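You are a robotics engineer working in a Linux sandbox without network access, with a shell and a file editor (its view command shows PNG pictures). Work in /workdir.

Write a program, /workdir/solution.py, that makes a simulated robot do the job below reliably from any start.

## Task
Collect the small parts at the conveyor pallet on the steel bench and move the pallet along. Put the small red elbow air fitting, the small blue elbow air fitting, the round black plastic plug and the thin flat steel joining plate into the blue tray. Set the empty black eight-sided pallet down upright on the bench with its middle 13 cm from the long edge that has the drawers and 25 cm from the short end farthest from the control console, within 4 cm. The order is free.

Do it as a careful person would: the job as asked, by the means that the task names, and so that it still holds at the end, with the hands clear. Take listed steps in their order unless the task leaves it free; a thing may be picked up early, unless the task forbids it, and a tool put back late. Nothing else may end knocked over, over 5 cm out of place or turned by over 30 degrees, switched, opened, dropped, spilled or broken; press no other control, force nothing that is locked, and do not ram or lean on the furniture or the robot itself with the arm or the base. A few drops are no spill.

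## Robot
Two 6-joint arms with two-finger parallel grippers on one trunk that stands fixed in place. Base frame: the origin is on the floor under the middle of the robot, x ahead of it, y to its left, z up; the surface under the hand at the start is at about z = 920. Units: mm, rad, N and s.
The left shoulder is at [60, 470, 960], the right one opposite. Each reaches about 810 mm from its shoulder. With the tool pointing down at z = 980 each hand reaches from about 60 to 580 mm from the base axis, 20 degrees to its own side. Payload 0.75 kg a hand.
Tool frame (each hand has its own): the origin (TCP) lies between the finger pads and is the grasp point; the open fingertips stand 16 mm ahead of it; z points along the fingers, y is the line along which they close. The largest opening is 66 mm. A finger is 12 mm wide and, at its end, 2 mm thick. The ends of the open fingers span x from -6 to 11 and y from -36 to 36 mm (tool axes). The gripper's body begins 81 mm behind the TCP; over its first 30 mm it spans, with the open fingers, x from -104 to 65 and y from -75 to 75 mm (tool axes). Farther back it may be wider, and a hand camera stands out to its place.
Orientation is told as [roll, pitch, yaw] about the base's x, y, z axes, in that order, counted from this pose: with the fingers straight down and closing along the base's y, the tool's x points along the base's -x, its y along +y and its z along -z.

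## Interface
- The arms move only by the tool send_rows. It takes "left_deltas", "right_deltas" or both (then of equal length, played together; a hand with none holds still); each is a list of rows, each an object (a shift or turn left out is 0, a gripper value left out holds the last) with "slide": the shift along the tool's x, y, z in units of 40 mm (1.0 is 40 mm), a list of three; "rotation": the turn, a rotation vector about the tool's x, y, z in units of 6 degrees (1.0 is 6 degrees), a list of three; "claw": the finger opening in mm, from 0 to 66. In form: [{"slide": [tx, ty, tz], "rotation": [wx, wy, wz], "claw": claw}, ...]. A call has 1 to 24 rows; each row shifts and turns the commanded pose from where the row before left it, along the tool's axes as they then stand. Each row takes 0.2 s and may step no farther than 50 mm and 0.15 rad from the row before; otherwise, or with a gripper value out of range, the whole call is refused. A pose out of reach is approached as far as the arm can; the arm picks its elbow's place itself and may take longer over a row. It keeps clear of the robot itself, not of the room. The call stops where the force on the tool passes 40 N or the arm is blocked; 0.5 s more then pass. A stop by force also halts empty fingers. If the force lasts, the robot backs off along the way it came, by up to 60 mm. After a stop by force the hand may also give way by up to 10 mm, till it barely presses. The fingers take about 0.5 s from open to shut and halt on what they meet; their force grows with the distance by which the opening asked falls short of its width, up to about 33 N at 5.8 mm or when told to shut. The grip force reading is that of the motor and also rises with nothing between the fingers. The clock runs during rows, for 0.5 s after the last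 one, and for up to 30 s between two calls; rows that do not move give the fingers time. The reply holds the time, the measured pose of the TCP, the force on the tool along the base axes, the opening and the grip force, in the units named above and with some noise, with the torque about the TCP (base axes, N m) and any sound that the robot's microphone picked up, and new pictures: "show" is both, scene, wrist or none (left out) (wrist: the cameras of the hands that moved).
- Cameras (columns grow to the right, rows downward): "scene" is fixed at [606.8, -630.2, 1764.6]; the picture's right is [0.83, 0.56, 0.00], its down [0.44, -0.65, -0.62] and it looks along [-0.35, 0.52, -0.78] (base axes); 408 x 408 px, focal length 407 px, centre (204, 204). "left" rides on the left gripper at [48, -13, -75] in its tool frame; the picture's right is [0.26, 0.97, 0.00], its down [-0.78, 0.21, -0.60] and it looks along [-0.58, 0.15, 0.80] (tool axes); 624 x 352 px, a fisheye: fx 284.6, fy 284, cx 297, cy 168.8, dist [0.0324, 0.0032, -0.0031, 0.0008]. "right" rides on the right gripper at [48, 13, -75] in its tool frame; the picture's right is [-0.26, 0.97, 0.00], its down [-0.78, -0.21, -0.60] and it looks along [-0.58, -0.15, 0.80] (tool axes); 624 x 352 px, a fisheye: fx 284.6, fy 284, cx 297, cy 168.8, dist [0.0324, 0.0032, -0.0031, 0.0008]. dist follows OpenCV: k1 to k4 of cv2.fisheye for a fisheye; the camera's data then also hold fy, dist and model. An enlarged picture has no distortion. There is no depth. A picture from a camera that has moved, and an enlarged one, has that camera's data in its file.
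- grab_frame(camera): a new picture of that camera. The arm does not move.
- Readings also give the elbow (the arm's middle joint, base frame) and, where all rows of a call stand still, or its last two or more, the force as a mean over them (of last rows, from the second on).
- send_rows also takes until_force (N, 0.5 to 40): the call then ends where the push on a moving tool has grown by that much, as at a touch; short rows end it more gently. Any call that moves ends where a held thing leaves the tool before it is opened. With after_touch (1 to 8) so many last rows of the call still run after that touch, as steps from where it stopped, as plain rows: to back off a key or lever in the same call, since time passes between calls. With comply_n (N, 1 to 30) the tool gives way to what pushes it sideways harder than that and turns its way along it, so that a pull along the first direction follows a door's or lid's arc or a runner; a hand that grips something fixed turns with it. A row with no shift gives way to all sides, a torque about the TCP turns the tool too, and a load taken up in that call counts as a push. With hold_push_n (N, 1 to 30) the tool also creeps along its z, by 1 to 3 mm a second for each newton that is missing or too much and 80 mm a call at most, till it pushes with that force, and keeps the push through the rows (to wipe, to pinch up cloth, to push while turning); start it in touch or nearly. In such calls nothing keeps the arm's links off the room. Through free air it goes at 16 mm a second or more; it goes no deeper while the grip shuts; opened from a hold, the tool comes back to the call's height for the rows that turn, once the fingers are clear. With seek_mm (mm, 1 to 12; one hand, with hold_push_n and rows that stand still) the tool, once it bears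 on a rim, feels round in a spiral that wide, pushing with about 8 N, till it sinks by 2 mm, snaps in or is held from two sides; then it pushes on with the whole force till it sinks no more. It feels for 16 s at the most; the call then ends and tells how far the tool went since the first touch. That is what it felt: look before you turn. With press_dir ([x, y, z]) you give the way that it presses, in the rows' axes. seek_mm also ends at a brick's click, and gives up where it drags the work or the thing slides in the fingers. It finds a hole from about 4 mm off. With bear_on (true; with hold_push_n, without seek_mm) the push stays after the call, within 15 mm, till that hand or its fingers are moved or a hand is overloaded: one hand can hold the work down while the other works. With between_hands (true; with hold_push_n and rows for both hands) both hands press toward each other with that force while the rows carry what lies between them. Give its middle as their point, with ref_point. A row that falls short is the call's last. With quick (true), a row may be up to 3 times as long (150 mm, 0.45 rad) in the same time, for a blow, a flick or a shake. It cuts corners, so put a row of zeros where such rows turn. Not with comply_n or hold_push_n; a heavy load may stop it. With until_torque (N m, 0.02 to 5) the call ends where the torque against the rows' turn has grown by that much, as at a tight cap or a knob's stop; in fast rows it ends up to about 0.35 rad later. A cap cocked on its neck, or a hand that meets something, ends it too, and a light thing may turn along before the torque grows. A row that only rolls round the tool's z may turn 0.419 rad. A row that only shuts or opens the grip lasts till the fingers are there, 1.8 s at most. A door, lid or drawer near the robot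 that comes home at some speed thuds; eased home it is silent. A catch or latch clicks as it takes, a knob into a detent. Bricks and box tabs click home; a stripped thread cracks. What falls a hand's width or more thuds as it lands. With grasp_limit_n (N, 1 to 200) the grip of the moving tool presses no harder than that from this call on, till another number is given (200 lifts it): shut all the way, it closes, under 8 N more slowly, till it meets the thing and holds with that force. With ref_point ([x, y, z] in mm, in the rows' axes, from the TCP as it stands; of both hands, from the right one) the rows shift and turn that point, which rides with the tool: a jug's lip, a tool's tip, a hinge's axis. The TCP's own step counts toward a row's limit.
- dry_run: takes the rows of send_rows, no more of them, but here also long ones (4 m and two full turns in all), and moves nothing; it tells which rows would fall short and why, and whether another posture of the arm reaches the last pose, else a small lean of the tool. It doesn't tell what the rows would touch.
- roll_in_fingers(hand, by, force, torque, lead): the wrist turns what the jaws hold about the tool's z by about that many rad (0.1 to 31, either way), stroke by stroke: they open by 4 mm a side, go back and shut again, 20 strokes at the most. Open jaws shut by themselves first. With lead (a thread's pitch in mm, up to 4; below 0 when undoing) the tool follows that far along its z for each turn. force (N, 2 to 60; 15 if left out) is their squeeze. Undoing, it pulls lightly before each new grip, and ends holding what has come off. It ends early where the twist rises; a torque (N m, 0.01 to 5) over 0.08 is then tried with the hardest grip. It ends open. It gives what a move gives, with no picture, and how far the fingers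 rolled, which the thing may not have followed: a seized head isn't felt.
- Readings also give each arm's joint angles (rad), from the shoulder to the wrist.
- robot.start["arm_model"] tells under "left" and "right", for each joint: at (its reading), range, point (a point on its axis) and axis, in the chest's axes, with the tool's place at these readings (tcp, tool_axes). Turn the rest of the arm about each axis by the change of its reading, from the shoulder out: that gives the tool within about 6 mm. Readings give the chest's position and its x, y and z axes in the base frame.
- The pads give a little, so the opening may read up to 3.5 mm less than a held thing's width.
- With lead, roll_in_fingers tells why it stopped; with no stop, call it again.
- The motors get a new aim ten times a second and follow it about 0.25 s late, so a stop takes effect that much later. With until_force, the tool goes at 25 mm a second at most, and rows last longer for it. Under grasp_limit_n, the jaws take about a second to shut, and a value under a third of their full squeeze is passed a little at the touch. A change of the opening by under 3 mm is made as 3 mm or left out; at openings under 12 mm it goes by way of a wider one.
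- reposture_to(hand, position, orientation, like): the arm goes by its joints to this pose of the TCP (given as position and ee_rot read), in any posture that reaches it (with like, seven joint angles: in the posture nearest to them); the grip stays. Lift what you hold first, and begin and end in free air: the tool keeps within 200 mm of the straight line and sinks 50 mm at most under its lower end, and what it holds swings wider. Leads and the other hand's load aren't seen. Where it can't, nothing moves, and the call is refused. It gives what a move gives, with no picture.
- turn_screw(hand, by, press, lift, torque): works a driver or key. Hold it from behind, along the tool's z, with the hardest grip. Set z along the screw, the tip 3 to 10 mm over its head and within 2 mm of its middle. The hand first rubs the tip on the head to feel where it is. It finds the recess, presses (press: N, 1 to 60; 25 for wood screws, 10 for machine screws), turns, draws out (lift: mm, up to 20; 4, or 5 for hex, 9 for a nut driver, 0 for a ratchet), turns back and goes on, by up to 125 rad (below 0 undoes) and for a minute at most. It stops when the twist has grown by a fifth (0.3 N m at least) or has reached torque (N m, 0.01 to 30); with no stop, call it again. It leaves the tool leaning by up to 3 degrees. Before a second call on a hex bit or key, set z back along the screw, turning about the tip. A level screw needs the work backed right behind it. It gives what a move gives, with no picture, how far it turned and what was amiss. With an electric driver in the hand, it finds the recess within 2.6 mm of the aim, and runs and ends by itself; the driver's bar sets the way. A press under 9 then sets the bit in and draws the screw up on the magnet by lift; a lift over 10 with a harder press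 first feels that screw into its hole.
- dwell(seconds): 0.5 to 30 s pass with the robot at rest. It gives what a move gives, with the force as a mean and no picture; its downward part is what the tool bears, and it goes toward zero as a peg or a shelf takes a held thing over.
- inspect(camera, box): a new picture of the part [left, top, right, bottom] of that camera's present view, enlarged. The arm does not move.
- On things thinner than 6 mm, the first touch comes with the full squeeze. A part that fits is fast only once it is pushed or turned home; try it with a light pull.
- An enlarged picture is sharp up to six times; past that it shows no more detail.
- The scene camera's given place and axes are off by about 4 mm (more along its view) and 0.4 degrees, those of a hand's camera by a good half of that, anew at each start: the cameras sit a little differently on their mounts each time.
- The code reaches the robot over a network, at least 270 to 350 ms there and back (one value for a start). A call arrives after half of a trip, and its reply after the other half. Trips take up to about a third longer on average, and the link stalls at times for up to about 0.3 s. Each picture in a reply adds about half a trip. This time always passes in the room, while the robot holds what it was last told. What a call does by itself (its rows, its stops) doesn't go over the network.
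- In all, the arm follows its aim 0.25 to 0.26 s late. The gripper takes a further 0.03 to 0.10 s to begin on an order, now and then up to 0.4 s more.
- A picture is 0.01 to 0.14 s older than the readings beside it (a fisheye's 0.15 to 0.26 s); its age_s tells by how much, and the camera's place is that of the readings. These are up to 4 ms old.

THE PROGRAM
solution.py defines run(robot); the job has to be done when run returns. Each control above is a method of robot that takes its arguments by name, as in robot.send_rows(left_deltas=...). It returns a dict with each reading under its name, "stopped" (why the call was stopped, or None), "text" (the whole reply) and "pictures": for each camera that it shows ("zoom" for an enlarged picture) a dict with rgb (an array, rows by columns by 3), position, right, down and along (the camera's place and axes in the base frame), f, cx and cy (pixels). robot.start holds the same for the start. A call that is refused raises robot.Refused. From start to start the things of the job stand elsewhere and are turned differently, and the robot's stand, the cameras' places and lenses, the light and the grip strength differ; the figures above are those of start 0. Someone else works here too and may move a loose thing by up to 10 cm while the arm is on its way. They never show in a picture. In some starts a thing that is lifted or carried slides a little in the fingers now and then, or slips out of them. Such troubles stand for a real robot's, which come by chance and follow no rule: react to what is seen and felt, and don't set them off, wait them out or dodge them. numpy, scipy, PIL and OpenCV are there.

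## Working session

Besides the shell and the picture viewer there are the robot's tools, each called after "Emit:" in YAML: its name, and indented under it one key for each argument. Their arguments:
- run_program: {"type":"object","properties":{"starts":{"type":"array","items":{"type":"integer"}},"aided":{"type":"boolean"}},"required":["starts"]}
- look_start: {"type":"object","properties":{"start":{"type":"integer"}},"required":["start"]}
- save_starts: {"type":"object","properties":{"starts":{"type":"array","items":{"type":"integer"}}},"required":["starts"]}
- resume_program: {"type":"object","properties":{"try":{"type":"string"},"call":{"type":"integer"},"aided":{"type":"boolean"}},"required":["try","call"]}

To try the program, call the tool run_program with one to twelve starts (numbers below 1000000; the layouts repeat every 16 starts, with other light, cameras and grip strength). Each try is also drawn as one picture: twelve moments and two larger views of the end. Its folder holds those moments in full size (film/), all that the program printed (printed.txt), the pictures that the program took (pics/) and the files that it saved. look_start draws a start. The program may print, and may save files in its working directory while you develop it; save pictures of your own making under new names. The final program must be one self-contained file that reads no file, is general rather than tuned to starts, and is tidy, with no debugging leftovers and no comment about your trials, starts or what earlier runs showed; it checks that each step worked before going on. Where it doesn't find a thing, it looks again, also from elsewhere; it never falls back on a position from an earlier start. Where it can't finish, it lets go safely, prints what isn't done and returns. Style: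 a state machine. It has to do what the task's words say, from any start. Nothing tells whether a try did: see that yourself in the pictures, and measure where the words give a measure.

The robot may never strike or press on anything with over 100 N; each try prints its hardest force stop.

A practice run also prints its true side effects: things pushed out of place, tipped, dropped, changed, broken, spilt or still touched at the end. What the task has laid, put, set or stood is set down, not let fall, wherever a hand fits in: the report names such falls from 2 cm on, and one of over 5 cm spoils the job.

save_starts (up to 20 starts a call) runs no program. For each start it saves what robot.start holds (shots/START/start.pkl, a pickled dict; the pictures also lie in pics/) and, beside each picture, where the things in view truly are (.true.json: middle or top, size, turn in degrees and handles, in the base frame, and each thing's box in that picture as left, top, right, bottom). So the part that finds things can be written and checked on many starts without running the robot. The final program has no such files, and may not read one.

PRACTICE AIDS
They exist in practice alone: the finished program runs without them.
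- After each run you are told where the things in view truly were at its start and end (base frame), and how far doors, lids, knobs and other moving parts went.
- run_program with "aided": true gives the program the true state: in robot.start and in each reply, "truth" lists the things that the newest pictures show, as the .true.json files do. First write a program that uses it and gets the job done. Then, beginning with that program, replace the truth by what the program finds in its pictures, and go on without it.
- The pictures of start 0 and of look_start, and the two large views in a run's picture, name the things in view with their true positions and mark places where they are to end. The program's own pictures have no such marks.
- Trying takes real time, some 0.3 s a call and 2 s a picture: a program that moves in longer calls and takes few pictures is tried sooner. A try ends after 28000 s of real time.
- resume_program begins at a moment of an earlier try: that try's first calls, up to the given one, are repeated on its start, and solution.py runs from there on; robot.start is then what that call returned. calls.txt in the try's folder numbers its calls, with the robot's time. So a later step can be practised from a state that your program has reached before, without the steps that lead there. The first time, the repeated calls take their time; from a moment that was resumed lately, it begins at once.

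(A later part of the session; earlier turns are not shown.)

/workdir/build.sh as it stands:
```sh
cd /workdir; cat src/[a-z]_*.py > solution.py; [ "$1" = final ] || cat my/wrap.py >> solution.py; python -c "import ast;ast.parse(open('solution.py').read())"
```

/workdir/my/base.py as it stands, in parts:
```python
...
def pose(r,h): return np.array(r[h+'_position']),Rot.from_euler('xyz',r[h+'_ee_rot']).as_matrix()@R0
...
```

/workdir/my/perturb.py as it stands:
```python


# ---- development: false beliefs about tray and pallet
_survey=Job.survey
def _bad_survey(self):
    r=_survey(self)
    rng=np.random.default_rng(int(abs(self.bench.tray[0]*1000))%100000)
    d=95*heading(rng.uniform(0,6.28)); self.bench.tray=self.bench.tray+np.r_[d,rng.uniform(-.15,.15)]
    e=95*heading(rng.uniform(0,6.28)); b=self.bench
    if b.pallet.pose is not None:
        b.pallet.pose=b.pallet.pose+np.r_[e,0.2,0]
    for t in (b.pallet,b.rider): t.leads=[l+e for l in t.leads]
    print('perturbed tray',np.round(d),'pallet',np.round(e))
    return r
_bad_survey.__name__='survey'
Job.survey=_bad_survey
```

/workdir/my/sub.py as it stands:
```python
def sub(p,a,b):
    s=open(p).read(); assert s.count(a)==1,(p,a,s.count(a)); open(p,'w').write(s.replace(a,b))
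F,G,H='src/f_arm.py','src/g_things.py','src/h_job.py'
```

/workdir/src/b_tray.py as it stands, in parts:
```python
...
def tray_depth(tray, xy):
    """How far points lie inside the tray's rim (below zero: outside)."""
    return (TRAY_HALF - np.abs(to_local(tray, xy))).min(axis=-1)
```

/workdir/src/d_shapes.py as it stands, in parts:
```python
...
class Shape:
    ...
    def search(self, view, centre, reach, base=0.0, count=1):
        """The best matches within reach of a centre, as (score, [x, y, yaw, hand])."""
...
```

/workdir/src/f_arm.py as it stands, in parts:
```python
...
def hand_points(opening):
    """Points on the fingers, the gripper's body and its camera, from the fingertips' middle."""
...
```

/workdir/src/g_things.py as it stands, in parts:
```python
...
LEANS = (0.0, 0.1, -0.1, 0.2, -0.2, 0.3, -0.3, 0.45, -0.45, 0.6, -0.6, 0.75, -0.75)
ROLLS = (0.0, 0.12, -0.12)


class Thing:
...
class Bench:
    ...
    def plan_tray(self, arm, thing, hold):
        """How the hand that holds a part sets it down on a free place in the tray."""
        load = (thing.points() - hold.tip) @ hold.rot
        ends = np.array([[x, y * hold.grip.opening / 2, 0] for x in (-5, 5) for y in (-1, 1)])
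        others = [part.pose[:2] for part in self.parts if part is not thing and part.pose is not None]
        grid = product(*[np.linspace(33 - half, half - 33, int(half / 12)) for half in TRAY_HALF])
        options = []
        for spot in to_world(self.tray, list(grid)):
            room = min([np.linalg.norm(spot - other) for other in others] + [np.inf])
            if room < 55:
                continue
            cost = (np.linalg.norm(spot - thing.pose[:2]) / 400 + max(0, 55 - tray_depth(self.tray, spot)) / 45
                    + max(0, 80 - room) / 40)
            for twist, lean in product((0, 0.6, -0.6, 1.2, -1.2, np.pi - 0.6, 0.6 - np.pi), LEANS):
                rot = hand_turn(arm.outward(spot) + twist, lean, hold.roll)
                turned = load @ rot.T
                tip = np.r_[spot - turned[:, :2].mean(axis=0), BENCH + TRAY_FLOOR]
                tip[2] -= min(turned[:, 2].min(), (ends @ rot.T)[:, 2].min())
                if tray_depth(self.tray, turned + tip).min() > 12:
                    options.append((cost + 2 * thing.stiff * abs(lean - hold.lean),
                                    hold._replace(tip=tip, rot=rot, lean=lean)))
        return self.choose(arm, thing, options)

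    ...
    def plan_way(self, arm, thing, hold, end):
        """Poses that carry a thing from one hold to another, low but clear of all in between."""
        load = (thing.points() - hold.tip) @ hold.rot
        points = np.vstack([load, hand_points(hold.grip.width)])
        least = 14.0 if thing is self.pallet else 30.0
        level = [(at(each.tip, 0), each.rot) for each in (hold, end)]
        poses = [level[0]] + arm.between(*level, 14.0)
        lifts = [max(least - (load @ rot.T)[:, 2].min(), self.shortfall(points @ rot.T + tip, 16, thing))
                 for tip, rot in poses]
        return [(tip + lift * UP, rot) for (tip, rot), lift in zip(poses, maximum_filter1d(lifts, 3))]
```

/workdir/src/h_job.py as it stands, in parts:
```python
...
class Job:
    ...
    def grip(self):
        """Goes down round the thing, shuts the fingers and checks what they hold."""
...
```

Emit:
resume_program:
  try: "013_start401"
  call: 232
  aided: true

```text
start 401: the program ran to its end; ended at 360 s after 2 calls; force stops 0; side effects: spare elbow is still touched; picture: runs/014_start401/film.png
truly, at the start (base frame, mm): air fitting middle [436.0, 132.0, 991.0], turned 174.0 degrees; hub tray middle [486.0, -155.0, 931.0], turned 175.0 degrees; air fitting middle [453.0, -395.0, 927.0], turned -74.0 degrees; plastic plug middle [401.0, -399.0, 923.0], turned -178.0 degrees; joining plate middle [487.0, -306.0, 921.0], turned -82.0 degrees; conveyor pallet middle [434.0, 130.0, 952.0], turned 174.0 degrees; bench front strip top [475.0, -500.0, 920.0], turned 180.0 degrees; fittings drawer middle [498.0, -280.0, 783.0], slid to 0.0 (shut 0.0, open 320.0)
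truly, at the end (base frame, mm): air fitting middle [436.0, 132.0, 991.0], turned 174.0 degrees; hub tray middle [486.0, -155.0, 931.0], turned 175.0 degrees; air fitting middle [419.0, -267.0, 954.0], turned -60.0 degrees; plastic plug middle [413.0, -186.0, 927.0], turned -151.0 degrees; joining plate middle [479.0, -212.0, 925.0], turned -59.0 degrees; conveyor pallet middle [434.0, 130.0, 952.0], turned 174.0 degrees; bench front strip top [475.0, -500.0, 920.0], turned 180.0 degrees; fittings drawer middle [498.0, -280.0, 783.0], slid to 0.0 (shut 0.0, open 320.0); sponge middle [670.0, -525.0, 936.0]
truly, parts that move: fittings drawer slides from 0 (shut) to 320 (open) mm: 0 at the start, 0 to 0 on the way, 0 at the end; start button slides from 0 (shut) to 4 (open) mm: -0 at the start, -0 to -0 on the way, -0 at the end; stop button slides from 0 (shut) to 4 (open) mm: -0 at the start, -0 to -0 on the way, -0 at the end; mode switch turns from 0 (shut) to 90 (open) degrees: 0 at the start, 0 to 0 on the way, 0 at the end; tools drawer slides from 0 (shut) to 320 (open) mm: 0 at the start, 0 to 0 on the way, 0 at the end
{'right_position': [428.0, -264.8, 980.2], 'right_ee_rot': [0.035, 0.005, 0.55], 'right_ft_force': [-12.4, -8.1, -3.4], 'right_ft_torque': [-0.06, 0.35, 0.02], 'right_grip_width': 24.9, 'right_grasp_force': 21.6, 'right_elbow': [172.9, -408.9, 1237.8]}  24.9
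right_grasp_force: 21.6
right_joint angles: [0.492, 0.237, 0.0, 1.527, 0.035, 1.386, -0.065]
right_elbow: [172.9, -408.9, 1237.8]
right joints allow a turn about the tool's z of: [2.967, -2.967]
chest position: [-0.1, -0.2, 959.9]
chest axes: [[1.0, 0.0, 0.0], [0.0, 1.0, 0.0], [0.0, 0.0, 1.0]]
{'name': 'hub tray', 'centre': [486.0, -155.0, 931.0], 'size': [320.0, 220.0, 22.0], 'yaw': 175.0, 'tilt': 0, 'foot_top_z': [920.0, 942.0]}
```

```bash
cd /workdir; for f in $(grep -l 'slipped' runs/01[0-3]*/log.txt runs/009*/log.txt); do echo "== $f"; grep -v nudge $f | grep -B4 -A9 -m1 'slipped' | grep -E 'choose|plan_way|slipped|spot|search|fingers 0' | cut -c1-170; done
```

```text
== runs/010_start12/log.txt
[124 220s] choose [ 401.5 -150.3  923. ] yaw 0.75 lean 0.0 roll 0.0 w 23.3 strain 0.0
[124 220s] plan_way [30, 30, 30, 30, 38, 38, 38, 38]
[126 224s] follow RAISED Trouble('it slipped out of the fingers')
[126 224s] glide RAISED Trouble('it slipped out of the fingers')
[126 224s] carry RAISED Trouble('it slipped out of the fingers')
[129 230s] recover -> choose
[133 234s] spot the plastic plug [ 519.9 -300.     0.     1. ] base 0.0 err [-1.1  1. ]
[133 234s] search -> aim
[133 234s] choose [ 519.9 -300.   918.5] yaw 0.43 lean 0.0 roll 0.0 w 23.3 strain 0.0
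== runs/011_start100/log.txt
[170 289s] choose [ 404.5 -175.3  923. ] yaw 0.71 lean 0.0 roll 0.0 w 22.0 strain 0.0
[170 289s] plan_way [30, 30, 30, 38, 38, 38, 38, 30]
[172 293s] follow RAISED Trouble('it slipped out of the fingers')
[172 293s] glide RAISED Trouble('it slipped out of the fingers')
[172 293s] carry RAISED Trouble('it slipped out of the fingers')
[175 298s] recover -> choose
[178 300s] spot the joining plate [ 412.4 -332.8   91.8    1. ] base 0.0 err [-2.6  4.2]
[178 300s] search -> aim
[178 300s] choose [ 412.4 -332.8  917. ] yaw 0.03 lean 0.0 roll 0.0 w 22.0 strain 0.0
== runs/011_start43/log.txt
[185 307s] choose [ 290.4 -146.3  923. ] yaw 0.95 lean 0.0 roll 0.0 w 22.0 strain 0.0
[185 307s] plan_way [30, 30, 30, 30, 30, 30, 30, 38, 38, 38, 38, 38, 38]
[195 322s] follow RAISED Trouble('it slipped out of the fingers')
[195 322s] glide RAISED Trouble('it slipped out of the fingers')
[195 322s] carry RAISED Trouble('it slipped out of the fingers')
[198 326s] recover -> choose
[201 330s] spot the joining plate [ 314.8 -232.9  121.1    1. ] base 0.0 err [-7.2 -0.9]
[203 333s] search -> aim
== runs/012_start218/log.txt
[192 308s] lower RAISED Trouble('it slipped out of the fingers')
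[192 308s] release RAISED Trouble('it slipped out of the fingers')
[195 312s] recover -> choose
[199 317s] spot the joining plate [ 302.5 -141.3  144.     1. ] base 0.0 err [5.5 2.7]
[201 319s] search -> choose
== runs/012_start227/log.txt
[176 282s] choose [ 340.6 -117.5  923. ] yaw 0.90 lean 0.0 roll 0.0 w 22.0 strain 0.0
[176 282s] plan_way [30, 30, 30, 30, 38, 38, 38, 38, 38, 30, 30]
[177 284s] follow RAISED Trouble('it slipped out of the fingers')
[177 284s] glide RAISED Trouble('it slipped out of the fingers')
[177 284s] carry RAISED Trouble('it slipped out of the fingers')
[180 289s] recover -> choose
[183 293s] spot the joining plate [ 319.6 -396.   175.8    1. ] base 0.0 err [-7.4  2. ]
[183 293s] search -> aim
[183 293s] choose [ 319.6 -396.   917. ] yaw 1.50 lean 0.0 roll 0.0 w 22.0 strain 0.2
== runs/013_start404/log.txt
[376 589s] choose [385.  249.3 964.7] yaw -1.33 lean 0.0 roll 0.0 w 34.0 strain 0.1
[376 589s] plan_way [58, 58, 58, 58, 58]
[381 595s] follow RAISED Trouble('it slipped out of the fingers')
[381 595s] glide RAISED Trouble('it slipped out of the fingers')
[381 595s] carry RAISED Trouble('it slipped out of the fingers')
[384 599s] recover -> choose
[388 604s] spot the pallet [382.6 210.6  28.6   1. ] base 0.0 err [2.6 2.6]
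[388 604s] search -> aim
[388 604s] choose [382.6 210.6 965. ] yaw -0.29 lean 0.0 roll 0.0 w 34.0 strain 0.0
== runs/009_start9/log.txt
[180 294s] choose [ 403.4 -144.5  923. ] yaw 0.76 lean 0.0 roll 0.0 w 22.0 strain 0.0
[180 294s] plan_way [30, 30, 30, 30, 38, 38, 38, 38, 38]
[184 301s] follow RAISED Trouble('it slipped out of the fingers')
[184 301s] glide RAISED Trouble('it slipped out of the fingers')
[184 301s] carry RAISED Trouble('it slipped out of the fingers')
[187 305s] recover -> choose
[191 309s] spot the joining plate [ 390.6 -278.8  129.     1. ] base 0.0 err [-0.4  4.2]
[191 309s] search -> aim
[191 309s] choose [ 390.6 -278.8  917. ] yaw 0.68 lean 0.0 roll 0.0 w 22.0 strain 0.0
```

```bash
cd /workdir; python - <<'E'
import re,glob
# how high above the planned set-down did the lowering of fittings end?
for f in sorted(glob.glob('runs/01[0-3]*/log.txt')):
    L=[l for l in open(f) if 'nudge' not in l]
    cur=None;out=[]
    for i,l in enumerate(L):
        m=re.search(r'spot the (\w+ ?\w*) \[',l)
        if m and 'pallet' not in m[1] or (m and 'aim' in ''.join(L[i:i+2])): cur=m[1]
        if 'carry -> release' in l:
            for k in L[i:i+4]:
                m=re.search(r'lower \[(.*?)\] z (\S+)',k)
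                if m: out.append(f"{cur.split()[0][:4]}:{m[1].split()[2]}"); break
    print(f.split('/')[1],' '.join(out))
E
```

```text
010_start11 plas:1. join:0.8 blue:2.1 red:2.8 pall:1.2
010_start12 plas:3. join:0.2 blue:2.7 red:3.1 pall:3.7
010_start13 plas:3. join:3.9 blue:5. red:4.2 pall:2.6
010_start15 plas:0.1 join:0.5 blue:-0.2 red:0.5 pall:3.2
010_start2 plas:0.8 join:1.2 blue:2.5 red:4.4 pall:2.5
010_start4 plas:1.5 join:1.3 blue:3.5 red:4.9 pall:2.3
010_start5 plas:0.7 join:0.9 blue:3.3 red:3.4 pall:1.3
010_start7 plas:0.6 join:-0.6 blue:2. red:4.5 pall:3.6
011_start100 plas:1.1 join:1. blue:3.7 red:4.6 pall:1.9
011_start117 plas:1.1 join:1. blue:3.4 red:1.8 pall:1.4
011_start134 plas:1.5 join:1.6 blue:2. red:2. pall:2.5
011_start151 plas:0.6 join:0.1 blue:2.6 red:3.9 pall:2.5
011_start169 plas:1.7 join:1.5 blue:4. red:4.4 pall:4.9
011_start188 plas:5.8 join:0.3 blue:3.3 red:3. pall:2.1
011_start24 plas:1.5 join:1.3 blue:3.4 red:4.3 pall:3.5
011_start30 plas:1.5 join:-0.4 blue:0.7 red:4.2 pall:6.1
011_start43 plas:0.6 join:0.2 blue:3.4 red:4.2 pall:4.3
011_start49 plas:0.8 join:0.7 blue:9.6 red:5.3 pall:21.5
011_start66 plas:1.7 join:1.9 blue:2.6 red:5.3 pall:4.6
011_start83 plas:2. join:2.4 blue:3.2 red:7.7 pall:6.1
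012_start200 plas:0.9 join:1.1 blue:3.1 red:3.8 pall:0.7
012_start209 plas:-0.9 join:0.7 blue:2.9 red:2.6 pall:4.4
012_start218 plas:0.8 blue:3.2 red:6.5 pall:1.8
012_start227 plas:2.7 join:3.1 blue:3.4 red:5.6 pall:1.2
012_start237 plas:2.2 join:2.6 blue:4.7 red:-2.1 pall:2.
012_start246 plas:0.6 join:0.7 blue:3.9 red:3.7 pall:2.2
012_start255 plas:0.6 join:0.6 blue:4.4 red:2.3 pall:1.4
012_start272 plas:0.6 join:0.8 blue:2.8 red:4.3 pall:2.4
012_start284 plas:1.8 join:2. blue:2. red:3.6 pall:1.8
012_start302 plas:1.9 join:2.2 blue:3.7 red:3.5 pall:2.3
013_start400 plas:0.1 join:0.8 blue:2.8 red:5.3 pall:1.9
013_start401 plas:-0.7 join:0.4 blue:7.4 red:3.6 pall:1.6
013_start402 plas:1.2 join:1.6 blue:3.1 red:5.1 pall:1.8
013_start403 plas:-1.6 join:1.8 blue:3.1 red:5.4 pall:1.
013_start404 plas:2.2 join:1. blue:2.9 red:5.1 pall:1.7
013_start405 plas:-0.6 join:1.8 blue:3.4 red:2.1 pall:1.2
```

```bash
cd /workdir; cat > solution.py <<'E'
def run(robot):
    s = robot.start
    print({k: s[k] for k in ('right_position','right_ee_rot','right_grip_width','right_grasp_force')})
    r = robot.grab_frame(camera='right')
    for t in r.get('truth') or []:
        if t['name'] in ('hub tray','air fitting'): print(t)
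E
```

```text
(no output)
```

Emit:
resume_program:
  try: "013_start401"
  call: 225
  aided: true

```text
start 401: the program ran to its end; ended at 350 s after 1 calls; force stops 0; side effects: spare elbow is still touched; picture: runs/015_start401/film.png
truly, at the start (base frame, mm): air fitting middle [436.0, 132.0, 991.0], turned 174.0 degrees; hub tray middle [486.0, -155.0, 931.0], turned 175.0 degrees; air fitting middle [453.0, -395.0, 927.0], turned -74.0 degrees; plastic plug middle [401.0, -399.0, 923.0], turned -178.0 degrees; joining plate middle [487.0, -306.0, 921.0], turned -82.0 degrees; conveyor pallet middle [434.0, 130.0, 952.0], turned 174.0 degrees; bench front strip top [475.0, -500.0, 920.0], turned 180.0 degrees; fittings drawer middle [498.0, -280.0, 783.0], slid to 0.0 (shut 0.0, open 320.0)
truly, at the end (base frame, mm): air fitting middle [436.0, 132.0, 991.0], turned 174.0 degrees; hub tray middle [486.0, -155.0, 931.0], turned 175.0 degrees; air fitting middle [453.0, -396.0, 927.0], turned -73.0 degrees; plastic plug middle [413.0, -186.0, 927.0], turned -151.0 degrees; joining plate middle [479.0, -212.0, 925.0], turned -59.0 degrees; conveyor pallet middle [434.0, 130.0, 952.0], turned 174.0 degrees; bench front strip top [475.0, -500.0, 920.0], turned 180.0 degrees; fittings drawer middle [498.0, -280.0, 783.0], slid to 0.0 (shut 0.0, open 320.0); red plug gauge middle [830.0, -475.0, 968.0], turned 180.0 degrees
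truly, parts that move: fittings drawer slides from 0 (shut) to 320 (open) mm: 0 at the start, 0 to 0 on the way, 0 at the end; start button slides from 0 (shut) to 4 (open) mm: -0 at the start, -0 to -0 on the way, -0 at the end; stop button slides from 0 (shut) to 4 (open) mm: -0 at the start, -0 to -0 on the way, -0 at the end; mode switch turns from 0 (shut) to 90 (open) degrees: 0 at the start, 0 to 0 on the way, 0 at the end; tools drawer slides from 0 (shut) to 320 (open) mm: 0 at the start, 0 to 0 on the way, 0 at the end
{'right_position': [463.0, -393.9, 938.3], 'right_ee_rot': [0.034, 0.002, 0.286], 'right_grip_width': 25.3, 'right_grasp_force': 22.0}
{'name': 'air fitting', 'centre': [436.0, 132.0, 991.0], 'size': [27.0, 31.0, 15.0], 'yaw': 174.0, 'tilt': 0, 'foot_top_z': [984.0, 999.0]}
{'name': 'hub tray', 'centre': [486.0, -155.0, 931.0], 'size': [320.0, 220.0, 22.0], 'yaw': 175.0, 'tilt': 0, 'foot_top_z': [920.0, 942.0]}
{'name': 'air fitting', 'centre': [453.0, -396.0, 927.0], 'size': [27.0, 31.0, 15.0], 'yaw': -73.0, 'tilt': 0, 'foot_top_z': [920.0, 935.0]}
```

Emit:
resume_program:
  try: "013_start401"
  call: 230
  aided: true

```text
start 401: the program ran to its end; ended at 357 s after 1 calls; force stops 0; side effects: spare elbow is still touched; picture: runs/016_start401/film.png
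truly, at the start (base frame, mm): air fitting middle [436.0, 132.0, 991.0], turned 174.0 degrees; hub tray middle [486.0, -155.0, 931.0], turned 175.0 degrees; air fitting middle [453.0, -395.0, 927.0], turned -74.0 degrees; plastic plug middle [401.0, -399.0, 923.0], turned -178.0 degrees; joining plate middle [487.0, -306.0, 921.0], turned -82.0 degrees; conveyor pallet middle [434.0, 130.0, 952.0], turned 174.0 degrees; bench front strip top [475.0, -500.0, 920.0], turned 180.0 degrees; fittings drawer middle [498.0, -280.0, 783.0], slid to 0.0 (shut 0.0, open 320.0)
truly, at the end (base frame, mm): air fitting middle [436.0, 132.0, 991.0], turned 174.0 degrees; hub tray middle [486.0, -155.0, 931.0], turned 175.0 degrees; air fitting middle [432.0, -319.0, 953.0], turned -66.0 degrees; plastic plug middle [413.0, -186.0, 927.0], turned -151.0 degrees; joining plate middle [479.0, -212.0, 925.0], turned -59.0 degrees; conveyor pallet middle [434.0, 130.0, 952.0], turned 174.0 degrees; bench front strip top [475.0, -500.0, 920.0], turned 180.0 degrees; sponge middle [670.0, -525.0, 936.0]; start button middle [646.0, -622.0, 1001.0], slid to -0.0 (shut 0.0, open 4.0); speed switch middle [716.0, -630.0, 1005.0], turned to 0.0 degrees (shut 0.0, open 90.0)
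truly, parts that move: fittings drawer slides from 0 (shut) to 320 (open) mm: 0 at the start, 0 to 0 on the way, 0 at the end; start button slides from 0 (shut) to 4 (open) mm: -0 at the start, -0 to -0 on the way, -0 at the end; speed switch turns from 0 (shut) to 90 (open) degrees: 0 at the start, 0 to 0 on the way, 0 at the end
{'right_position': [442.8, -316.0, 974.3], 'right_ee_rot': [0.04, 0.017, 0.447], 'right_grip_width': 25.1, 'right_grasp_force': 21.6}
{'name': 'air fitting', 'centre': [436.0, 132.0, 991.0], 'size': [27.0, 31.0, 15.0], 'yaw': 174.0, 'tilt': 0, 'foot_top_z': [984.0, 999.0]}
{'name': 'hub tray', 'centre': [486.0, -155.0, 931.0], 'size': [320.0, 220.0, 22.0], 'yaw': 175.0, 'tilt': 0, 'foot_top_z': [920.0, 942.0]}
{'name': 'air fitting', 'centre': [432.0, -319.0, 953.0], 'size': [27.0, 31.0, 15.0], 'yaw': -66.0, 'tilt': 5, 'foot_top_z': [944.0, 962.0]}
```

Emit:
resume_program:
  try: "013_start401"
  call: 234
  aided: true

```text
start 401: the program ran to its end; ended at 362 s after 1 calls; force stops 0; side effects: spare elbow is still touched; picture: runs/017_start401/film.png
truly, at the start (base frame, mm): air fitting middle [436.0, 132.0, 991.0], turned 174.0 degrees; hub tray middle [486.0, -155.0, 931.0], turned 175.0 degrees; air fitting middle [453.0, -395.0, 927.0], turned -74.0 degrees; plastic plug middle [401.0, -399.0, 923.0], turned -178.0 degrees; joining plate middle [487.0, -306.0, 921.0], turned -82.0 degrees; conveyor pallet middle [434.0, 130.0, 952.0], turned 174.0 degrees; bench front strip top [475.0, -500.0, 920.0], turned 180.0 degrees; fittings drawer middle [498.0, -280.0, 783.0], slid to 0.0 (shut 0.0, open 320.0)
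truly, at the end (base frame, mm): air fitting middle [436.0, 132.0, 991.0], turned 174.0 degrees; hub tray middle [480.0, -123.0, 931.0], turned 169.0 degrees; air fitting middle [406.0, -220.0, 950.0], turned -54.0 degrees; plastic plug middle [404.0, -145.0, 927.0], turned -158.0 degrees; joining plate middle [467.0, -179.0, 925.0], turned -66.0 degrees; conveyor pallet middle [434.0, 130.0, 952.0], turned 174.0 degrees; bench front strip top [475.0, -500.0, 920.0], turned 180.0 degrees; fittings drawer middle [498.0, -280.0, 783.0], slid to 0.0 (shut 0.0, open 320.0); sponge middle [670.0, -525.0, 936.0]
truly, parts that move: fittings drawer slides from 0 (shut) to 320 (open) mm: 0 at the start, 0 to 0 on the way, 0 at the end; start button slides from 0 (shut) to 4 (open) mm: -0 at the start, -0 to -0 on the way, -0 at the end
{'right_position': [417.5, -215.3, 970.7], 'right_ee_rot': [0.026, 0.0, 0.651], 'right_grip_width': 25.1, 'right_grasp_force': 21.6}
{'name': 'air fitting', 'centre': [436.0, 132.0, 991.0], 'size': [27.0, 31.0, 15.0], 'yaw': 174.0, 'tilt': 0, 'foot_top_z': [984.0, 999.0]}
{'name': 'hub tray', 'centre': [480.0, -123.0, 931.0], 'size': [320.0, 220.0, 22.0], 'yaw': 169.0, 'tilt': 0, 'foot_top_z': [920.0, 942.0]}
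{'name': 'air fitting', 'centre': [406.0, -220.0, 950.0], 'size': [27.0, 31.0, 15.0], 'yaw': -54.0, 'tilt': 4, 'foot_top_z': [940.0, 959.0]}
```

```bash
cd /workdir; tac runs/011_start49/log.txt | awk '/grip -> carry/{c++} {print} c==1{exit}' | tac | head -50 | cut -c1-170; grep -n 'blue' runs/011_start49/log.txt | head -3
```

```text
[340 532s] grip -> carry
[340 532s] choose [487.  245.6 965.7] yaw -0.90 lean 0.1 roll 0.0 w 34.0 strain 0.0
[340 532s] plan_way [59, 59, 59, 59, 59, 59]
[347 540s] glide [ 1.9 -2.7  0.9] w 32.9 z [61, 64, 55, 55, 62, 59, 60]
[347 540s] carry -> release
[348 541s] nudge    [-1.5  2.2  0. ] -> [487.5 244.8 982. ] f [23.5, -13.4, 0.6]
[348 541s] settle [ 0.6 -0.8  1.3] rot [ 0.5  1.  -0.1]
[349 542s] nudge    [ -0.3   0.4 -10. ] -> [486.3 245.8 972.9] f [24.0, -12.2, -1.1]
[350 544s] nudge    [ 0.3 -0.1 -5.5] -> [486.  246.1 972.2] f [21.6, -9.9, 2.4]
[351 544s] nudge    [ 0.5 -0.3 -5.1] -> [486.6 245.7 972.1] f [17.5, -10.5, 5.6]
[352 546s] nudge    [ 0.2 -0.1 -5. ] -> [486.7 245.7 972.1] f [7.9, -4.9, 3.0]
[353 547s] nudge    [ 0.1 -0.  -5. ] -> [486.6 245.7 972.2] f [-4.9, 3.2, -1.6]
[354 548s] nudge    [ 0.  0. 20.] -> [484.2 248.6 985.2] f [-20.6, 11.3, -12.7]
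[354 548s] lower [-2.8  3.  21.5] z 65.2 rot [ 0.6  0.5 -0.3] f [-20.6, 11.3, -12.7]
[355 550s] fingers 37 -> 36.8 at [485.  248.4 985.3]
[357 554s] fingers 66 -> 65.8 at [ 485.6  247.8 1042.8]
[357 554s] release -> search
[361 558s] matches the pallet [0.54]
[361 558s] spot the pallet [484.3 250.9 174.6   1. ] base 0.0 err [ 6.3 -2.1]
[361 558s] search -> choose
[366 573s] matches the plastic plug [0.77]
[366 573s] spot the plastic plug [ 422.2 -190.1    0.     1. ] base 0.0 err [ 2.2 -1.1]
[368 575s] track_tray [ 485.5 -154.5  174.3]
[368 575s] search -> choose
[372 580s] matches the joining plate [0.83, 0.77]
[372 580s] spot the joining plate [ 503.2 -192.4  122.     1. ] base 0.0 err [ 0.2 -1.4]
[374 582s] track_tray [ 483.7 -153.7  176.5]
[374 582s] search -> choose
[378 588s] matches the blue fitting [0.77, 0.26]
[378 588s] spot the blue fitting [ 377.3 -135.5   -2.    -1. ] base 0.0 err [  0.3 -10.5]
[381 593s] track_tray [ 488.  -153.8  175.2]
[381 593s] search -> choose
[385 598s] matches the pallet []
[385 598s] matches the red fitting [0.81]
[385 598s] spot the red fitting [403.4 -67.  200.    1. ] base 0.0 err [ 2.4 -1. ]
[388 603s] track_tray [ 489.  -154.3  176.1]
[388 603s] search -> choose
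[393 616s] matches the pallet [0.54]
[393 616s] spot the pallet [484.8 251.  174.6   1. ] base 0.0 err [ 6.8 -2. ]
[393 616s] search -> choose
4:[102 147s] scan {'the plastic plug': [[406.0, -398.0], [653.0, -125.0]], 'the joining plate': [[490.0, -305.0], [650.0, -87.0], [450.0, -396.0]], 'the blue fitting': [[457.0, -395.0]], 'the red fitting': [[390.0, 153.0]], 'the pallet': [[430.0, 132.0]]}
108:[216 332s] matches the blue fitting [0.86]
109:[216 332s] spot the blue fitting [ 455.1 -395.9  288.     1. ] base 0.0 err [ 2.1 -0.9]
```

```bash
cd /workdir; python - <<'E'
import sys; sys.path.insert(0,'my')
from sub import *
sub(G,"""ROLLS = (0.0, 0.12, -0.12)
""","""ROLLS = (0.0, 0.12, -0.12)
SLIDE = 11.0        # a thing may slide this far out of the fingers and still be held, if it is as tall
""")
sub(G,"""        points = np.vstack([load, hand_points(hold.grip.width)])
""","""        slid = load + [0, 0, min(SLIDE, thing.steps[-1][1])]
        points = np.vstack([slid, hand_points(hold.grip.width)])
""")
sub(G,"""            cost = (np.linalg.norm(spot - thing.pose[:2]) / 400 + max(0, 55 - tray_depth(self.tray, spot)) / 45
                    + max(0, 80 - room) / 40)
""","""            cost = np.linalg.norm(spot - thing.pose[:2]) / 400 + max(0, 80 - room) / 40
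""")
sub(G,"""                if tray_depth(self.tray, turned + tip).min() > 12:
                    options.append((cost + 2 * thing.stiff * abs(lean - hold.lean),
""","""                depth = tray_depth(self.tray, turned + tip).min()
                if depth > 12:
                    options.append((cost + max(0, 35 - depth) / 20 + 2 * thing.stiff * abs(lean - hold.lean),
""")
E
sh build.sh; cat my/perturb.py >> solution.py; cat my/t_plan.py | head -40
```

```text
exec(open('my/lib.py').read())
import json,types
N={'the plastic plug':'plastic plug','the joining plate':'joining plate','the blue fitting':'air fitting','the red fitting':'air fittingR','the pallet':'conveyor pallet'}
def truth(s):
    T={}
    for g in sorted(glob.glob(f'shots/{s}/**/*.true.json',recursive=True)):
        j=json.load(open(g)); T.update(TT(j if isinstance(j,list) else j.get('things',j)))
    return T
if __name__=='__main__':
  B=Bench()
  for s in range(16):
    T=truth(s); rb=types.SimpleNamespace(start=pickle.load(open(f'shots/{s}/start.pkl','rb'))); A=[Arm(rb,'left'),Arm(rb,'right')]
    B.tray=np.r_[T['hub tray']['centre'][:2],np.radians(T['hub tray']['yaw'])]; B.goal=np.array(T['bench front strip']['top'][:2])+[5,750.] if 'bench front strip' in T else np.array([480.,300])
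    for th in B.things:
        t=T[N[th.name]]; th.pose=np.r_[t['centre'][:2],np.radians(t['yaw']),1]; th.base=64. if 'red' in th.name else 0.
    o=f'{s:2d}'; t0=time.time()
    for th in B.things:
        arm=A[0] if th.pose[1]>0 else A[1]; h=B.plan_grip(arm,th)
        if h is None: o+=' NOGRIP |'; continue
        e=B.plan_goal(arm,h) if th is B.pallet else B.plan_tray(arm,th,h)
        if e is None: o+=' NOPLACE |'; continue
        w=B.plan_way(arm,th,h,e); ok=all(arm.solve(*p) is not None for p in w); th.move(h,e)
        o+=f" g{th.grips.index(h.grip)} l{h.lean:.1f}>{e.lean:.1f} r{h.roll:.1f} s{arm.strain(h.tip+32*UP,h.rot):.1f}>{arm.strain(e.tip+32*UP,e.rot):.1f} z{max(p[0][2] for p in w)-920:.0f} d{tray_depth(B.tray,th.pose):.0f}{'' if ok else ' BADWAY'}|"
    print(o,'%.0fs'%(time.time()-t0))
```

Emit:
run_program:
  starts: [401,49,406,407,408,409,410,411]
  aided: true

```text
start 401: the program ran to its end; ended at 728 s after 453 calls; force stops 0; side effects: none; picture: runs/018_start401/film.png
truly, at the start (base frame, mm): air fitting middle [436.0, 132.0, 991.0], turned 174.0 degrees; hub tray middle [486.0, -155.0, 931.0], turned 175.0 degrees; air fitting middle [453.0, -395.0, 927.0], turned -74.0 degrees; plastic plug middle [401.0, -399.0, 923.0], turned -178.0 degrees; joining plate middle [487.0, -306.0, 921.0], turned -82.0 degrees; conveyor pallet middle [434.0, 130.0, 952.0], turned 174.0 degrees; bench front strip top [475.0, -500.0, 920.0], turned 180.0 degrees; fittings drawer middle [498.0, -280.0, 783.0], slid to 0.0 (shut 0.0, open 320.0)
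truly, at the end (base frame, mm): air fitting middle [374.0, -79.0, 931.0], turned -148.0 degrees; hub tray middle [485.0, -154.0, 931.0], turned 175.0 degrees; air fitting middle [369.0, -206.0, 931.0], turned -45.0 degrees; plastic plug middle [456.0, -209.0, 927.0], turned -157.0 degrees; joining plate middle [544.0, -217.0, 925.0], turned -98.0 degrees; conveyor pallet middle [479.0, 249.0, 952.0], turned 174.0 degrees; bench front strip top [475.0, -500.0, 920.0], turned 180.0 degrees
truly, parts that move: fittings drawer slides from 0 (shut) to 320 (open) mm: 0 at the start, 0 to 0 on the way, 0 at the end; start button slides from 0 (shut) to 4 (open) mm: -0 at the start, -0 to -0 on the way, -0 at the end; stop button slides from 0 (shut) to 4 (open) mm: -0 at the start, -0 to -0 on the way, -0 at the end; speed switch turns from 0 (shut) to 90 (open) degrees: 0 at the start, 0 to 0 on the way, 0 at the end; mode switch turns from 0 (shut) to 90 (open) degrees: 0 at the start, 0 to 0 on the way, 0 at the end; tools drawer slides from 0 (shut) to 320 (open) mm: 0 at the start, 0 to 0 on the way, 0 at the end; jog button slides from 0 (shut) to 4 (open) mm: -0 at the start, -0 to -0 on the way, -0 at the end
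perturbed tray [ 71. -63.] pallet [-88.  36.]
All parts are in the tray and the pallet is in place.
calls 453 t 727 cpu 112

start 49: the program ran to its end; ended at 740 s after 465 calls; force stops 0; side effects: none; picture: runs/018_start49/film.png
truly, at the start (base frame, mm): air fitting middle [436.0, 132.0, 991.0], turned 174.0 degrees; hub tray middle [486.0, -155.0, 931.0], turned 175.0 degrees; air fitting middle [453.0, -395.0, 927.0], turned -74.0 degrees; plastic plug middle [401.0, -399.0, 923.0], turned -178.0 degrees; joining plate middle [487.0, -306.0, 921.0], turned -82.0 degrees; conveyor pallet middle [434.0, 130.0, 952.0], turned 174.0 degrees; bench front strip top [475.0, -500.0, 920.0], turned 180.0 degrees; fittings drawer middle [498.0, -280.0, 783.0], slid to 0.0 (shut 0.0, open 320.0)
truly, at the end (base frame, mm): air fitting middle [418.0, -84.0, 931.0], turned -147.0 degrees; hub tray middle [485.0, -154.0, 931.0], turned 175.0 degrees; air fitting middle [501.0, -215.0, 931.0], turned -60.0 degrees; plastic plug middle [411.0, -204.0, 927.0], turned -166.0 degrees; joining plate middle [377.0, -125.0, 925.0], turned -9.0 degrees; conveyor pallet middle [475.0, 247.0, 952.0], turned 174.0 degrees; bench front strip top [475.0, -500.0, 920.0], turned 180.0 degrees
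truly, parts that move: fittings drawer slides from 0 (shut) to 320 (open) mm: 0 at the start, 0 to 0 on the way, 0 at the end; stop button slides from 0 (shut) to 4 (open) mm: -0 at the start, -0 to -0 on the way, -0 at the end; jog button slides from 0 (shut) to 4 (open) mm: -0 at the start, -0 to -0 on the way, -0 at the end; start button slides from 0 (shut) to 4 (open) mm: -0 at the start, -0 to -0 on the way, -0 at the end; speed switch turns from 0 (shut) to 90 (open) degrees: 0 at the start, 0 to 0 on the way, 0 at the end; mode switch turns from 0 (shut) to 90 (open) degrees: 0 at the start, 0 to 0 on the way, 0 at the end; tools drawer slides from 0 (shut) to 320 (open) mm: 0 at the start, 0 to 0 on the way, 0 at the end
perturbed tray [  5. -95.] pallet [-21. -93.]
grip: the fingers shut to 0.0 mm on the joining plate
All parts are in the tray and the pallet is in place.
calls 465 t 740 cpu 107

start 406: the program ran to its end; ended at 779 s after 459 calls; force stops 0; side effects: none; picture: runs/018_start406/film.png
truly, at the start (base frame, mm): air fitting middle [464.0, 142.0, 991.0], turned -33.0 degrees; hub tray middle [505.0, -90.0, 931.0], turned 180.0 degrees; air fitting middle [605.0, -266.0, 927.0], turned 113.0 degrees; plastic plug middle [386.0, -301.0, 923.0], turned -52.0 degrees; joining plate middle [462.0, -291.0, 921.0], turned -121.0 degrees; conveyor pallet middle [467.0, 143.0, 952.0], turned -33.0 degrees; bench front strip top [475.0, -450.0, 920.0], turned 180.0 degrees; fittings drawer middle [498.0, -230.0, 783.0], slid to 0.0 (shut 0.0, open 320.0)
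truly, at the end (base frame, mm): air fitting middle [392.0, -34.0, 931.0], turned -89.0 degrees; hub tray middle [504.0, -90.0, 931.0], turned 180.0 degrees; air fitting middle [461.0, -72.0, 931.0], turned 134.0 degrees; plastic plug middle [489.0, -146.0, 927.0], turned -41.0 degrees; joining plate middle [392.0, -126.0, 925.0], turned -10.0 degrees; conveyor pallet middle [480.0, 298.0, 952.0], turned -33.0 degrees; bench front strip top [475.0, -450.0, 920.0], turned 180.0 degrees; stop button middle [646.0, -634.0, 1001.0], slid to -0.0 (shut 0.0, open 4.0)
truly, parts that move: fittings drawer slides from 0 (shut) to 320 (open) mm: 0 at the start, 0 to 0 on the way, 0 at the end; stop button slides from 0 (shut) to 4 (open) mm: -0 at the start, -0 to -0 on the way, -0 at the end; jog button slides from 0 (shut) to 4 (open) mm: -0 at the start, -0 to -0 on the way, -0 at the end; mode switch turns from 0 (shut) to 90 (open) degrees: 0 at the start, 0 to 0 on the way, 0 at the end; reset button slides from 0 (shut) to 4 (open) mm: -0 at the start, -0 to -0 on the way, -0 at the end; start button slides from 0 (shut) to 4 (open) mm: -0 at the start, -0 to -0 on the way, -0 at the end; speed switch turns from 0 (shut) to 90 (open) degrees: 0 at the start, 0 to 0 on the way, 0 at the end; tools drawer slides from 0 (shut) to 320 (open) mm: 0 at the start, 0 to 0 on the way, 0 at the end
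perturbed tray [ 62. -72.] pallet [41. 86.]
All parts are in the tray and the pallet is in place.
calls 459 t 779 cpu 123

start 407: the program ran to its end; ended at 712 s after 465 calls; force stops 0; side effects: none; picture: runs/018_start407/film.png
truly, at the start (base frame, mm): air fitting middle [449.0, 229.0, 991.0], turned 121.0 degrees; hub tray middle [379.0, -82.0, 931.0], turned -178.0 degrees; air fitting middle [472.0, -261.0, 927.0], turned 164.0 degrees; plastic plug middle [393.0, -299.0, 923.0], turned -18.0 degrees; joining plate middle [440.0, -344.0, 921.0], turned 116.0 degrees; conveyor pallet middle [446.0, 229.0, 952.0], turned 121.0 degrees; bench front strip top [375.0, -450.0, 920.0], turned -180.0 degrees; fittings drawer middle [398.0, -230.0, 783.0], slid to 0.0 (shut 0.0, open 320.0); tools drawer middle [398.0, 250.0, 783.0], slid to 0.0 (shut 0.0, open 320.0)
truly, at the end (base frame, mm): air fitting middle [357.0, -27.0, 931.0], turned 30.0 degrees; hub tray middle [379.0, -83.0, 931.0], turned -178.0 degrees; air fitting middle [270.0, -46.0, 931.0], turned 153.0 degrees; plastic plug middle [380.0, -141.0, 927.0], turned -25.0 degrees; joining plate middle [294.0, -126.0, 925.0], turned 145.0 degrees; conveyor pallet middle [385.0, 298.0, 952.0], turned 122.0 degrees; bench front strip top [375.0, -450.0, 920.0], turned -180.0 degrees; stop button middle [546.0, -633.0, 1001.0], slid to -0.0 (shut 0.0, open 4.0); push button middle [546.0, -818.0, 1001.0], slid to -0.0 (shut 0.0, open 4.0); mode switch middle [617.0, -656.0, 1005.0], turned to 0.0 degrees (shut 0.0, open 90.0); speed switch middle [617.0, -579.0, 1005.0], turned to 0.0 degrees (shut 0.0, open 90.0); sponge middle [570.0, -475.0, 936.0]
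truly, parts that move: fittings drawer slides from 0 (shut) to 320 (open) mm: 0 at the start, 0 to 0 on the way, 0 at the end; tools drawer slides from 0 (shut) to 320 (open) mm: 0 at the start, 0 to 0 on the way, 0 at the end; stop button slides from 0 (shut) to 4 (open) mm: -0 at the start, -0 to -0 on the way, -0 at the end; jog button slides from 0 (shut) to 4 (open) mm: -0 at the start, -0 to -0 on the way, -0 at the end; start button slides from 0 (shut) to 4 (open) mm: -0 at the start, -0 to -0 on the way, -0 at the end; mode switch turns from 0 (shut) to 90 (open) degrees: 0 at the start, 0 to 0 on the way, 0 at the end; speed switch turns from 0 (shut) to 90 (open) degrees: 0 at the start, 0 to 0 on the way, 0 at the end; gate switch turns from 0 (shut) to 90 (open) degrees: 0 at the start, 0 to 0 on the way, 0 at the end
perturbed tray [ 62. -72.] pallet [-85. -42.]
aim: the plastic plug is no longer there
grip: the fingers came down on something beside the plastic plug
All parts are in the tray and the pallet is in place.
calls 465 t 712 cpu 106

start 408: the program ran to its end; ended at 711 s after 430 calls; force stops 0; side effects: joining plate was let fall 2 cm into its place; picture: runs/018_start408/film.png
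truly, at the start (base frame, mm): air fitting middle [507.0, 86.0, 991.0], turned -61.0 degrees; hub tray middle [455.0, -140.0, 931.0], turned -180.0 degrees; air fitting middle [463.0, -450.0, 927.0], turned 118.0 degrees; plastic plug middle [355.0, -421.0, 923.0], turned -25.0 degrees; joining plate middle [495.0, -396.0, 921.0], turned -73.0 degrees; conveyor pallet middle [510.0, 86.0, 952.0], turned -61.0 degrees; bench front strip top [425.0, -500.0, 920.0], turned -180.0 degrees; fittings drawer middle [448.0, -280.0, 783.0], slid to 0.0 (shut 0.0, open 320.0)
truly, at the end (base frame, mm): air fitting middle [370.0, -81.0, 931.0], turned -59.0 degrees; hub tray middle [455.0, -140.0, 931.0], turned 180.0 degrees; air fitting middle [413.0, -119.0, 931.0], turned 136.0 degrees; plastic plug middle [435.0, -199.0, 927.0], turned -2.0 degrees; joining plate middle [351.0, -176.0, 925.0], turned -11.0 degrees; conveyor pallet middle [432.0, 249.0, 952.0], turned -60.0 degrees; bench front strip top [425.0, -500.0, 920.0], turned -180.0 degrees; start button middle [596.0, -622.0, 1001.0], slid to -0.0 (shut 0.0, open 4.0); reset button middle [596.0, -807.0, 1001.0], slid to -0.0 (shut 0.0, open 4.0)
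truly, parts that move: fittings drawer slides from 0 (shut) to 320 (open) mm: 0 at the start, 0 to 0 on the way, 0 at the end; start button slides from 0 (shut) to 4 (open) mm: -0 at the start, -0 to -0 on the way, -0 at the end; stop button slides from 0 (shut) to 4 (open) mm: -0 at the start, -0 to -0 on the way, -0 at the end; speed switch turns from 0 (shut) to 90 (open) degrees: 0 at the start, 0 to 0 on the way, 0 at the end; mode switch turns from 0 (shut) to 90 (open) degrees: 0 at the start, 0 to 0 on the way, 0 at the end; tools drawer slides from 0 (shut) to 320 (open) mm: 0 at the start, 0 to 0 on the way, 0 at the end; jog button slides from 0 (shut) to 4 (open) mm: -0 at the start, -0 to -0 on the way, -0 at the end; reset button slides from 0 (shut) to 4 (open) mm: -0 at the start, -0 to -0 on the way, -0 at the end
perturbed tray [95.  2.] pallet [79. 53.]
carry: it slipped out of the fingers
All parts are in the tray and the pallet is in place.
calls 430 t 711 cpu 138

start 409: the program ran to its end; ended at 641 s after 403 calls; force stops 0; side effects: none; picture: runs/018_start409/film.png
truly, at the start (base frame, mm): air fitting middle [406.0, 190.0, 991.0], turned -111.0 degrees; hub tray middle [405.0, -90.0, 931.0], turned -180.0 degrees; air fitting middle [463.0, -309.0, 927.0], turned 12.0 degrees; plastic plug middle [274.0, -333.0, 923.0], turned 104.0 degrees; joining plate middle [385.0, -360.0, 921.0], turned 117.0 degrees; conveyor pallet middle [408.0, 188.0, 952.0], turned -111.0 degrees; bench front strip top [375.0, -450.0, 920.0], turned -180.0 degrees; fittings drawer middle [398.0, -230.0, 783.0], slid to 0.0 (shut 0.0, open 320.0); tools drawer middle [398.0, 250.0, 783.0], slid to 0.0 (shut 0.0, open 320.0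); sponge middle [570.0, -475.0, 936.0]
truly, at the end (base frame, mm): air fitting middle [357.0, -31.0, 931.0], turned -147.0 degrees; hub tray middle [405.0, -91.0, 931.0], turned -180.0 degrees; air fitting middle [318.0, -76.0, 931.0], turned -34.0 degrees; plastic plug middle [296.0, -151.0, 927.0], turned 122.0 degrees; joining plate middle [385.0, -150.0, 925.0], turned 100.0 degrees; conveyor pallet middle [385.0, 299.0, 952.0], turned -111.0 degrees; bench front strip top [375.0, -450.0, 920.0], turned -180.0 degrees; stop button middle [546.0, -633.0, 1001.0], slid to -0.0 (shut 0.0, open 4.0); reset button middle [546.0, -757.0, 1001.0], slid to -0.0 (shut 0.0, open 4.0); push button middle [546.0, -818.0, 1001.0], slid to -0.0 (shut 0.0, open 4.0); mode switch middle [617.0, -656.0, 1005.0], turned to 0.0 degrees (shut 0.0, open 90.0); speed switch middle [617.0, -579.0, 1005.0], turned to 0.0 degrees (shut 0.0, open 90.0); sponge middle [570.0, -475.0, 936.0]
truly, parts that move: fittings drawer slides from 0 (shut) to 320 (open) mm: 0 at the start, 0 to 0 on the way, 0 at the end; tools drawer slides from 0 (shut) to 320 (open) mm: 0 at the start, 0 to 0 on the way, 0 at the end; start button slides from 0 (shut) to 4 (open) mm: -0 at the start, -0 to -0 on the way, -0 at the end; mode switch turns from 0 (shut) to 90 (open) degrees: 0 at the start, 0 to 0 on the way, 0 at the end; speed switch turns from 0 (shut) to 90 (open) degrees: 0 at the start, 0 to 0 on the way, 0 at the end; stop button slides from 0 (shut) to 4 (open) mm: -0 at the start, -0 to -0 on the way, -0 at the end; jog button slides from 0 (shut) to 4 (open) mm: -0 at the start, -0 to -0 on the way, -0 at the end; gate switch turns from 0 (shut) to 90 (open) degrees: 0 at the start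, 0 to 0 on the way, 0 at the end
perturbed tray [-20. -93.] pallet [-42.  85.]
All parts are in the tray and the pallet is in place.
calls 403 t 641 cpu 102

start 410: the program ran to its end; ended at 687 s after 433 calls; force stops 0; side effects: none; picture: runs/018_start410/film.png
truly, at the start (base frame, mm): air fitting middle [424.0, 228.0, 991.0], turned -110.0 degrees; hub tray middle [405.0, -90.0, 931.0], turned -180.0 degrees; air fitting middle [345.0, -326.0, 927.0], turned -48.0 degrees; plastic plug middle [398.0, -308.0, 923.0], turned -133.0 degrees; joining plate middle [290.0, -272.0, 921.0], turned 156.0 degrees; conveyor pallet middle [426.0, 226.0, 952.0], turned -110.0 degrees; bench front strip top [375.0, -450.0, 920.0], turned -180.0 degrees; fittings drawer middle [398.0, -230.0, 783.0], slid to 0.0 (shut 0.0, open 320.0); tools drawer middle [398.0, 250.0, 783.0], slid to 0.0 (shut 0.0, open 320.0)
truly, at the end (base frame, mm): air fitting middle [287.0, -16.0, 931.0], turned -159.0 degrees; hub tray middle [404.0, -89.0, 931.0], turned 180.0 degrees; air fitting middle [295.0, -153.0, 931.0], turned -35.0 degrees; plastic plug middle [341.0, -87.0, 927.0], turned -102.0 degrees; joining plate middle [408.0, -155.0, 925.0], turned 97.0 degrees; conveyor pallet middle [384.0, 297.0, 952.0], turned -110.0 degrees; bench front strip top [375.0, -450.0, 920.0], turned -180.0 degrees; stop button middle [546.0, -633.0, 1001.0], slid to -0.0 (shut 0.0, open 4.0); start button middle [546.0, -572.0, 1001.0], slid to -0.0 (shut 0.0, open 4.0); push button middle [546.0, -818.0, 1001.0], slid to -0.0 (shut 0.0, open 4.0); mode switch middle [617.0, -656.0, 1005.0], turned to 0.0 degrees (shut 0.0, open 90.0); speed switch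 middle [617.0, -579.0, 1005.0], turned to 0.0 degrees (shut 0.0, open 90.0); gate switch middle [617.0, -733.0, 1005.0], turned to 0.0 degrees (shut 0.0, open 90.0)
truly, parts that move: fittings drawer slides from 0 (shut) to 320 (open) mm: 0 at the start, 0 to 0 on the way, 0 at the end; tools drawer slides from 0 (shut) to 320 (open) mm: 0 at the start, 0 to 0 on the way, 0 at the end; start button slides from 0 (shut) to 4 (open) mm: -0 at the start, -0 to -0 on the way, -0 at the end; speed switch turns from 0 (shut) to 90 (open) degrees: 0 at the start, 0 to 0 on the way, 0 at the end; stop button slides from 0 (shut) to 4 (open) mm: -0 at the start, -0 to -0 on the way, -0 at the end; jog button slides from 0 (shut) to 4 (open) mm: -0 at the start, -0 to -0 on the way, -0 at the end; reset button slides from 0 (shut) to 4 (open) mm: -0 at the start, -0 to -0 on the way, -0 at the end; push button slides from 0 (shut) to 4 (open) mm: -0 at the start, -0 to -0 on the way, -0 at the end
perturbed tray [39. 87.] pallet [-91.  26.]
All parts are in the tray and the pallet is in place.
calls 433 t 687 cpu 114

start 411: the program ran to its end; ended at 694 s after 450 calls; force stops 0; side effects: none; picture: runs/018_start411/film.png
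truly, at the start (base frame, mm): air fitting middle [480.0, 203.0, 991.0], turned -44.0 degrees; hub tray middle [405.0, -90.0, 931.0], turned 180.0 degrees; air fitting middle [436.0, -336.0, 927.0], turned -26.0 degrees; plastic plug middle [378.0, -271.0, 923.0], turned 20.0 degrees; joining plate middle [342.0, -342.0, 921.0], turned -109.0 degrees; conveyor pallet middle [483.0, 204.0, 952.0], turned -44.0 degrees; bench front strip top [375.0, -450.0, 920.0], turned 180.0 degrees; fittings drawer middle [398.0, -230.0, 783.0], slid to 0.0 (shut 0.0, open 320.0); sponge middle [570.0, -475.0, 936.0]
truly, at the end (base frame, mm): air fitting middle [367.0, -37.0, 931.0], turned -55.0 degrees; hub tray middle [405.0, -90.0, 931.0], turned 180.0 degrees; air fitting middle [300.0, -53.0, 931.0], turned -28.0 degrees; plastic plug middle [382.0, -150.0, 927.0], turned 30.0 degrees; joining plate middle [296.0, -128.0, 925.0], turned 1.0 degrees; conveyor pallet middle [384.0, 297.0, 952.0], turned -44.0 degrees; bench front strip top [375.0, -450.0, 920.0], turned 180.0 degrees; reset button middle [546.0, -757.0, 1001.0], slid to -0.0 (shut 0.0, open 4.0); push button middle [546.0, -818.0, 1001.0], slid to -0.0 (shut 0.0, open 4.0); mode switch middle [616.0, -657.0, 1005.0], turned to 0.0 degrees (shut 0.0, open 90.0); speed switch middle [616.0, -580.0, 1005.0], turned to 0.0 degrees (shut 0.0, open 90.0); sponge middle [570.0, -475.0, 936.0]; chute switch middle [616.0, -811.0, 1005.0], turned to 0.0 degrees (shut 0.0, open 90.0)
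truly, parts that move: fittings drawer slides from 0 (shut) to 320 (open) mm: 0 at the start, 0 to 0 on the way, 0 at the end; stop button slides from 0 (shut) to 4 (open) mm: -0 at the start, -0 to -0 on the way, -0 at the end; start button slides from 0 (shut) to 4 (open) mm: -0 at the start, -0 to -0 on the way, -0 at the end; jog button slides from 0 (shut) to 4 (open) mm: -0 at the start, -0 to -0 on the way, -0 at the end; mode switch turns from 0 (shut) to 90 (open) degrees: 0 at the start, 0 to 0 on the way, 0 at the end; speed switch turns from 0 (shut) to 90 (open) degrees: 0 at the start, 0 to 0 on the way, 0 at the end; gate switch turns from 0 (shut) to 90 (open) degrees: 0 at the start, 0 to 0 on the way, 0 at the end; tools drawer slides from 0 (shut) to 320 (open) mm: 0 at the start, 0 to 0 on the way, 0 at the end
perturbed tray [ 34. -89.] pallet [ 71. -63.]
All parts are in the tray and the pallet is in place.
calls 450 t 694 cpu 115
```

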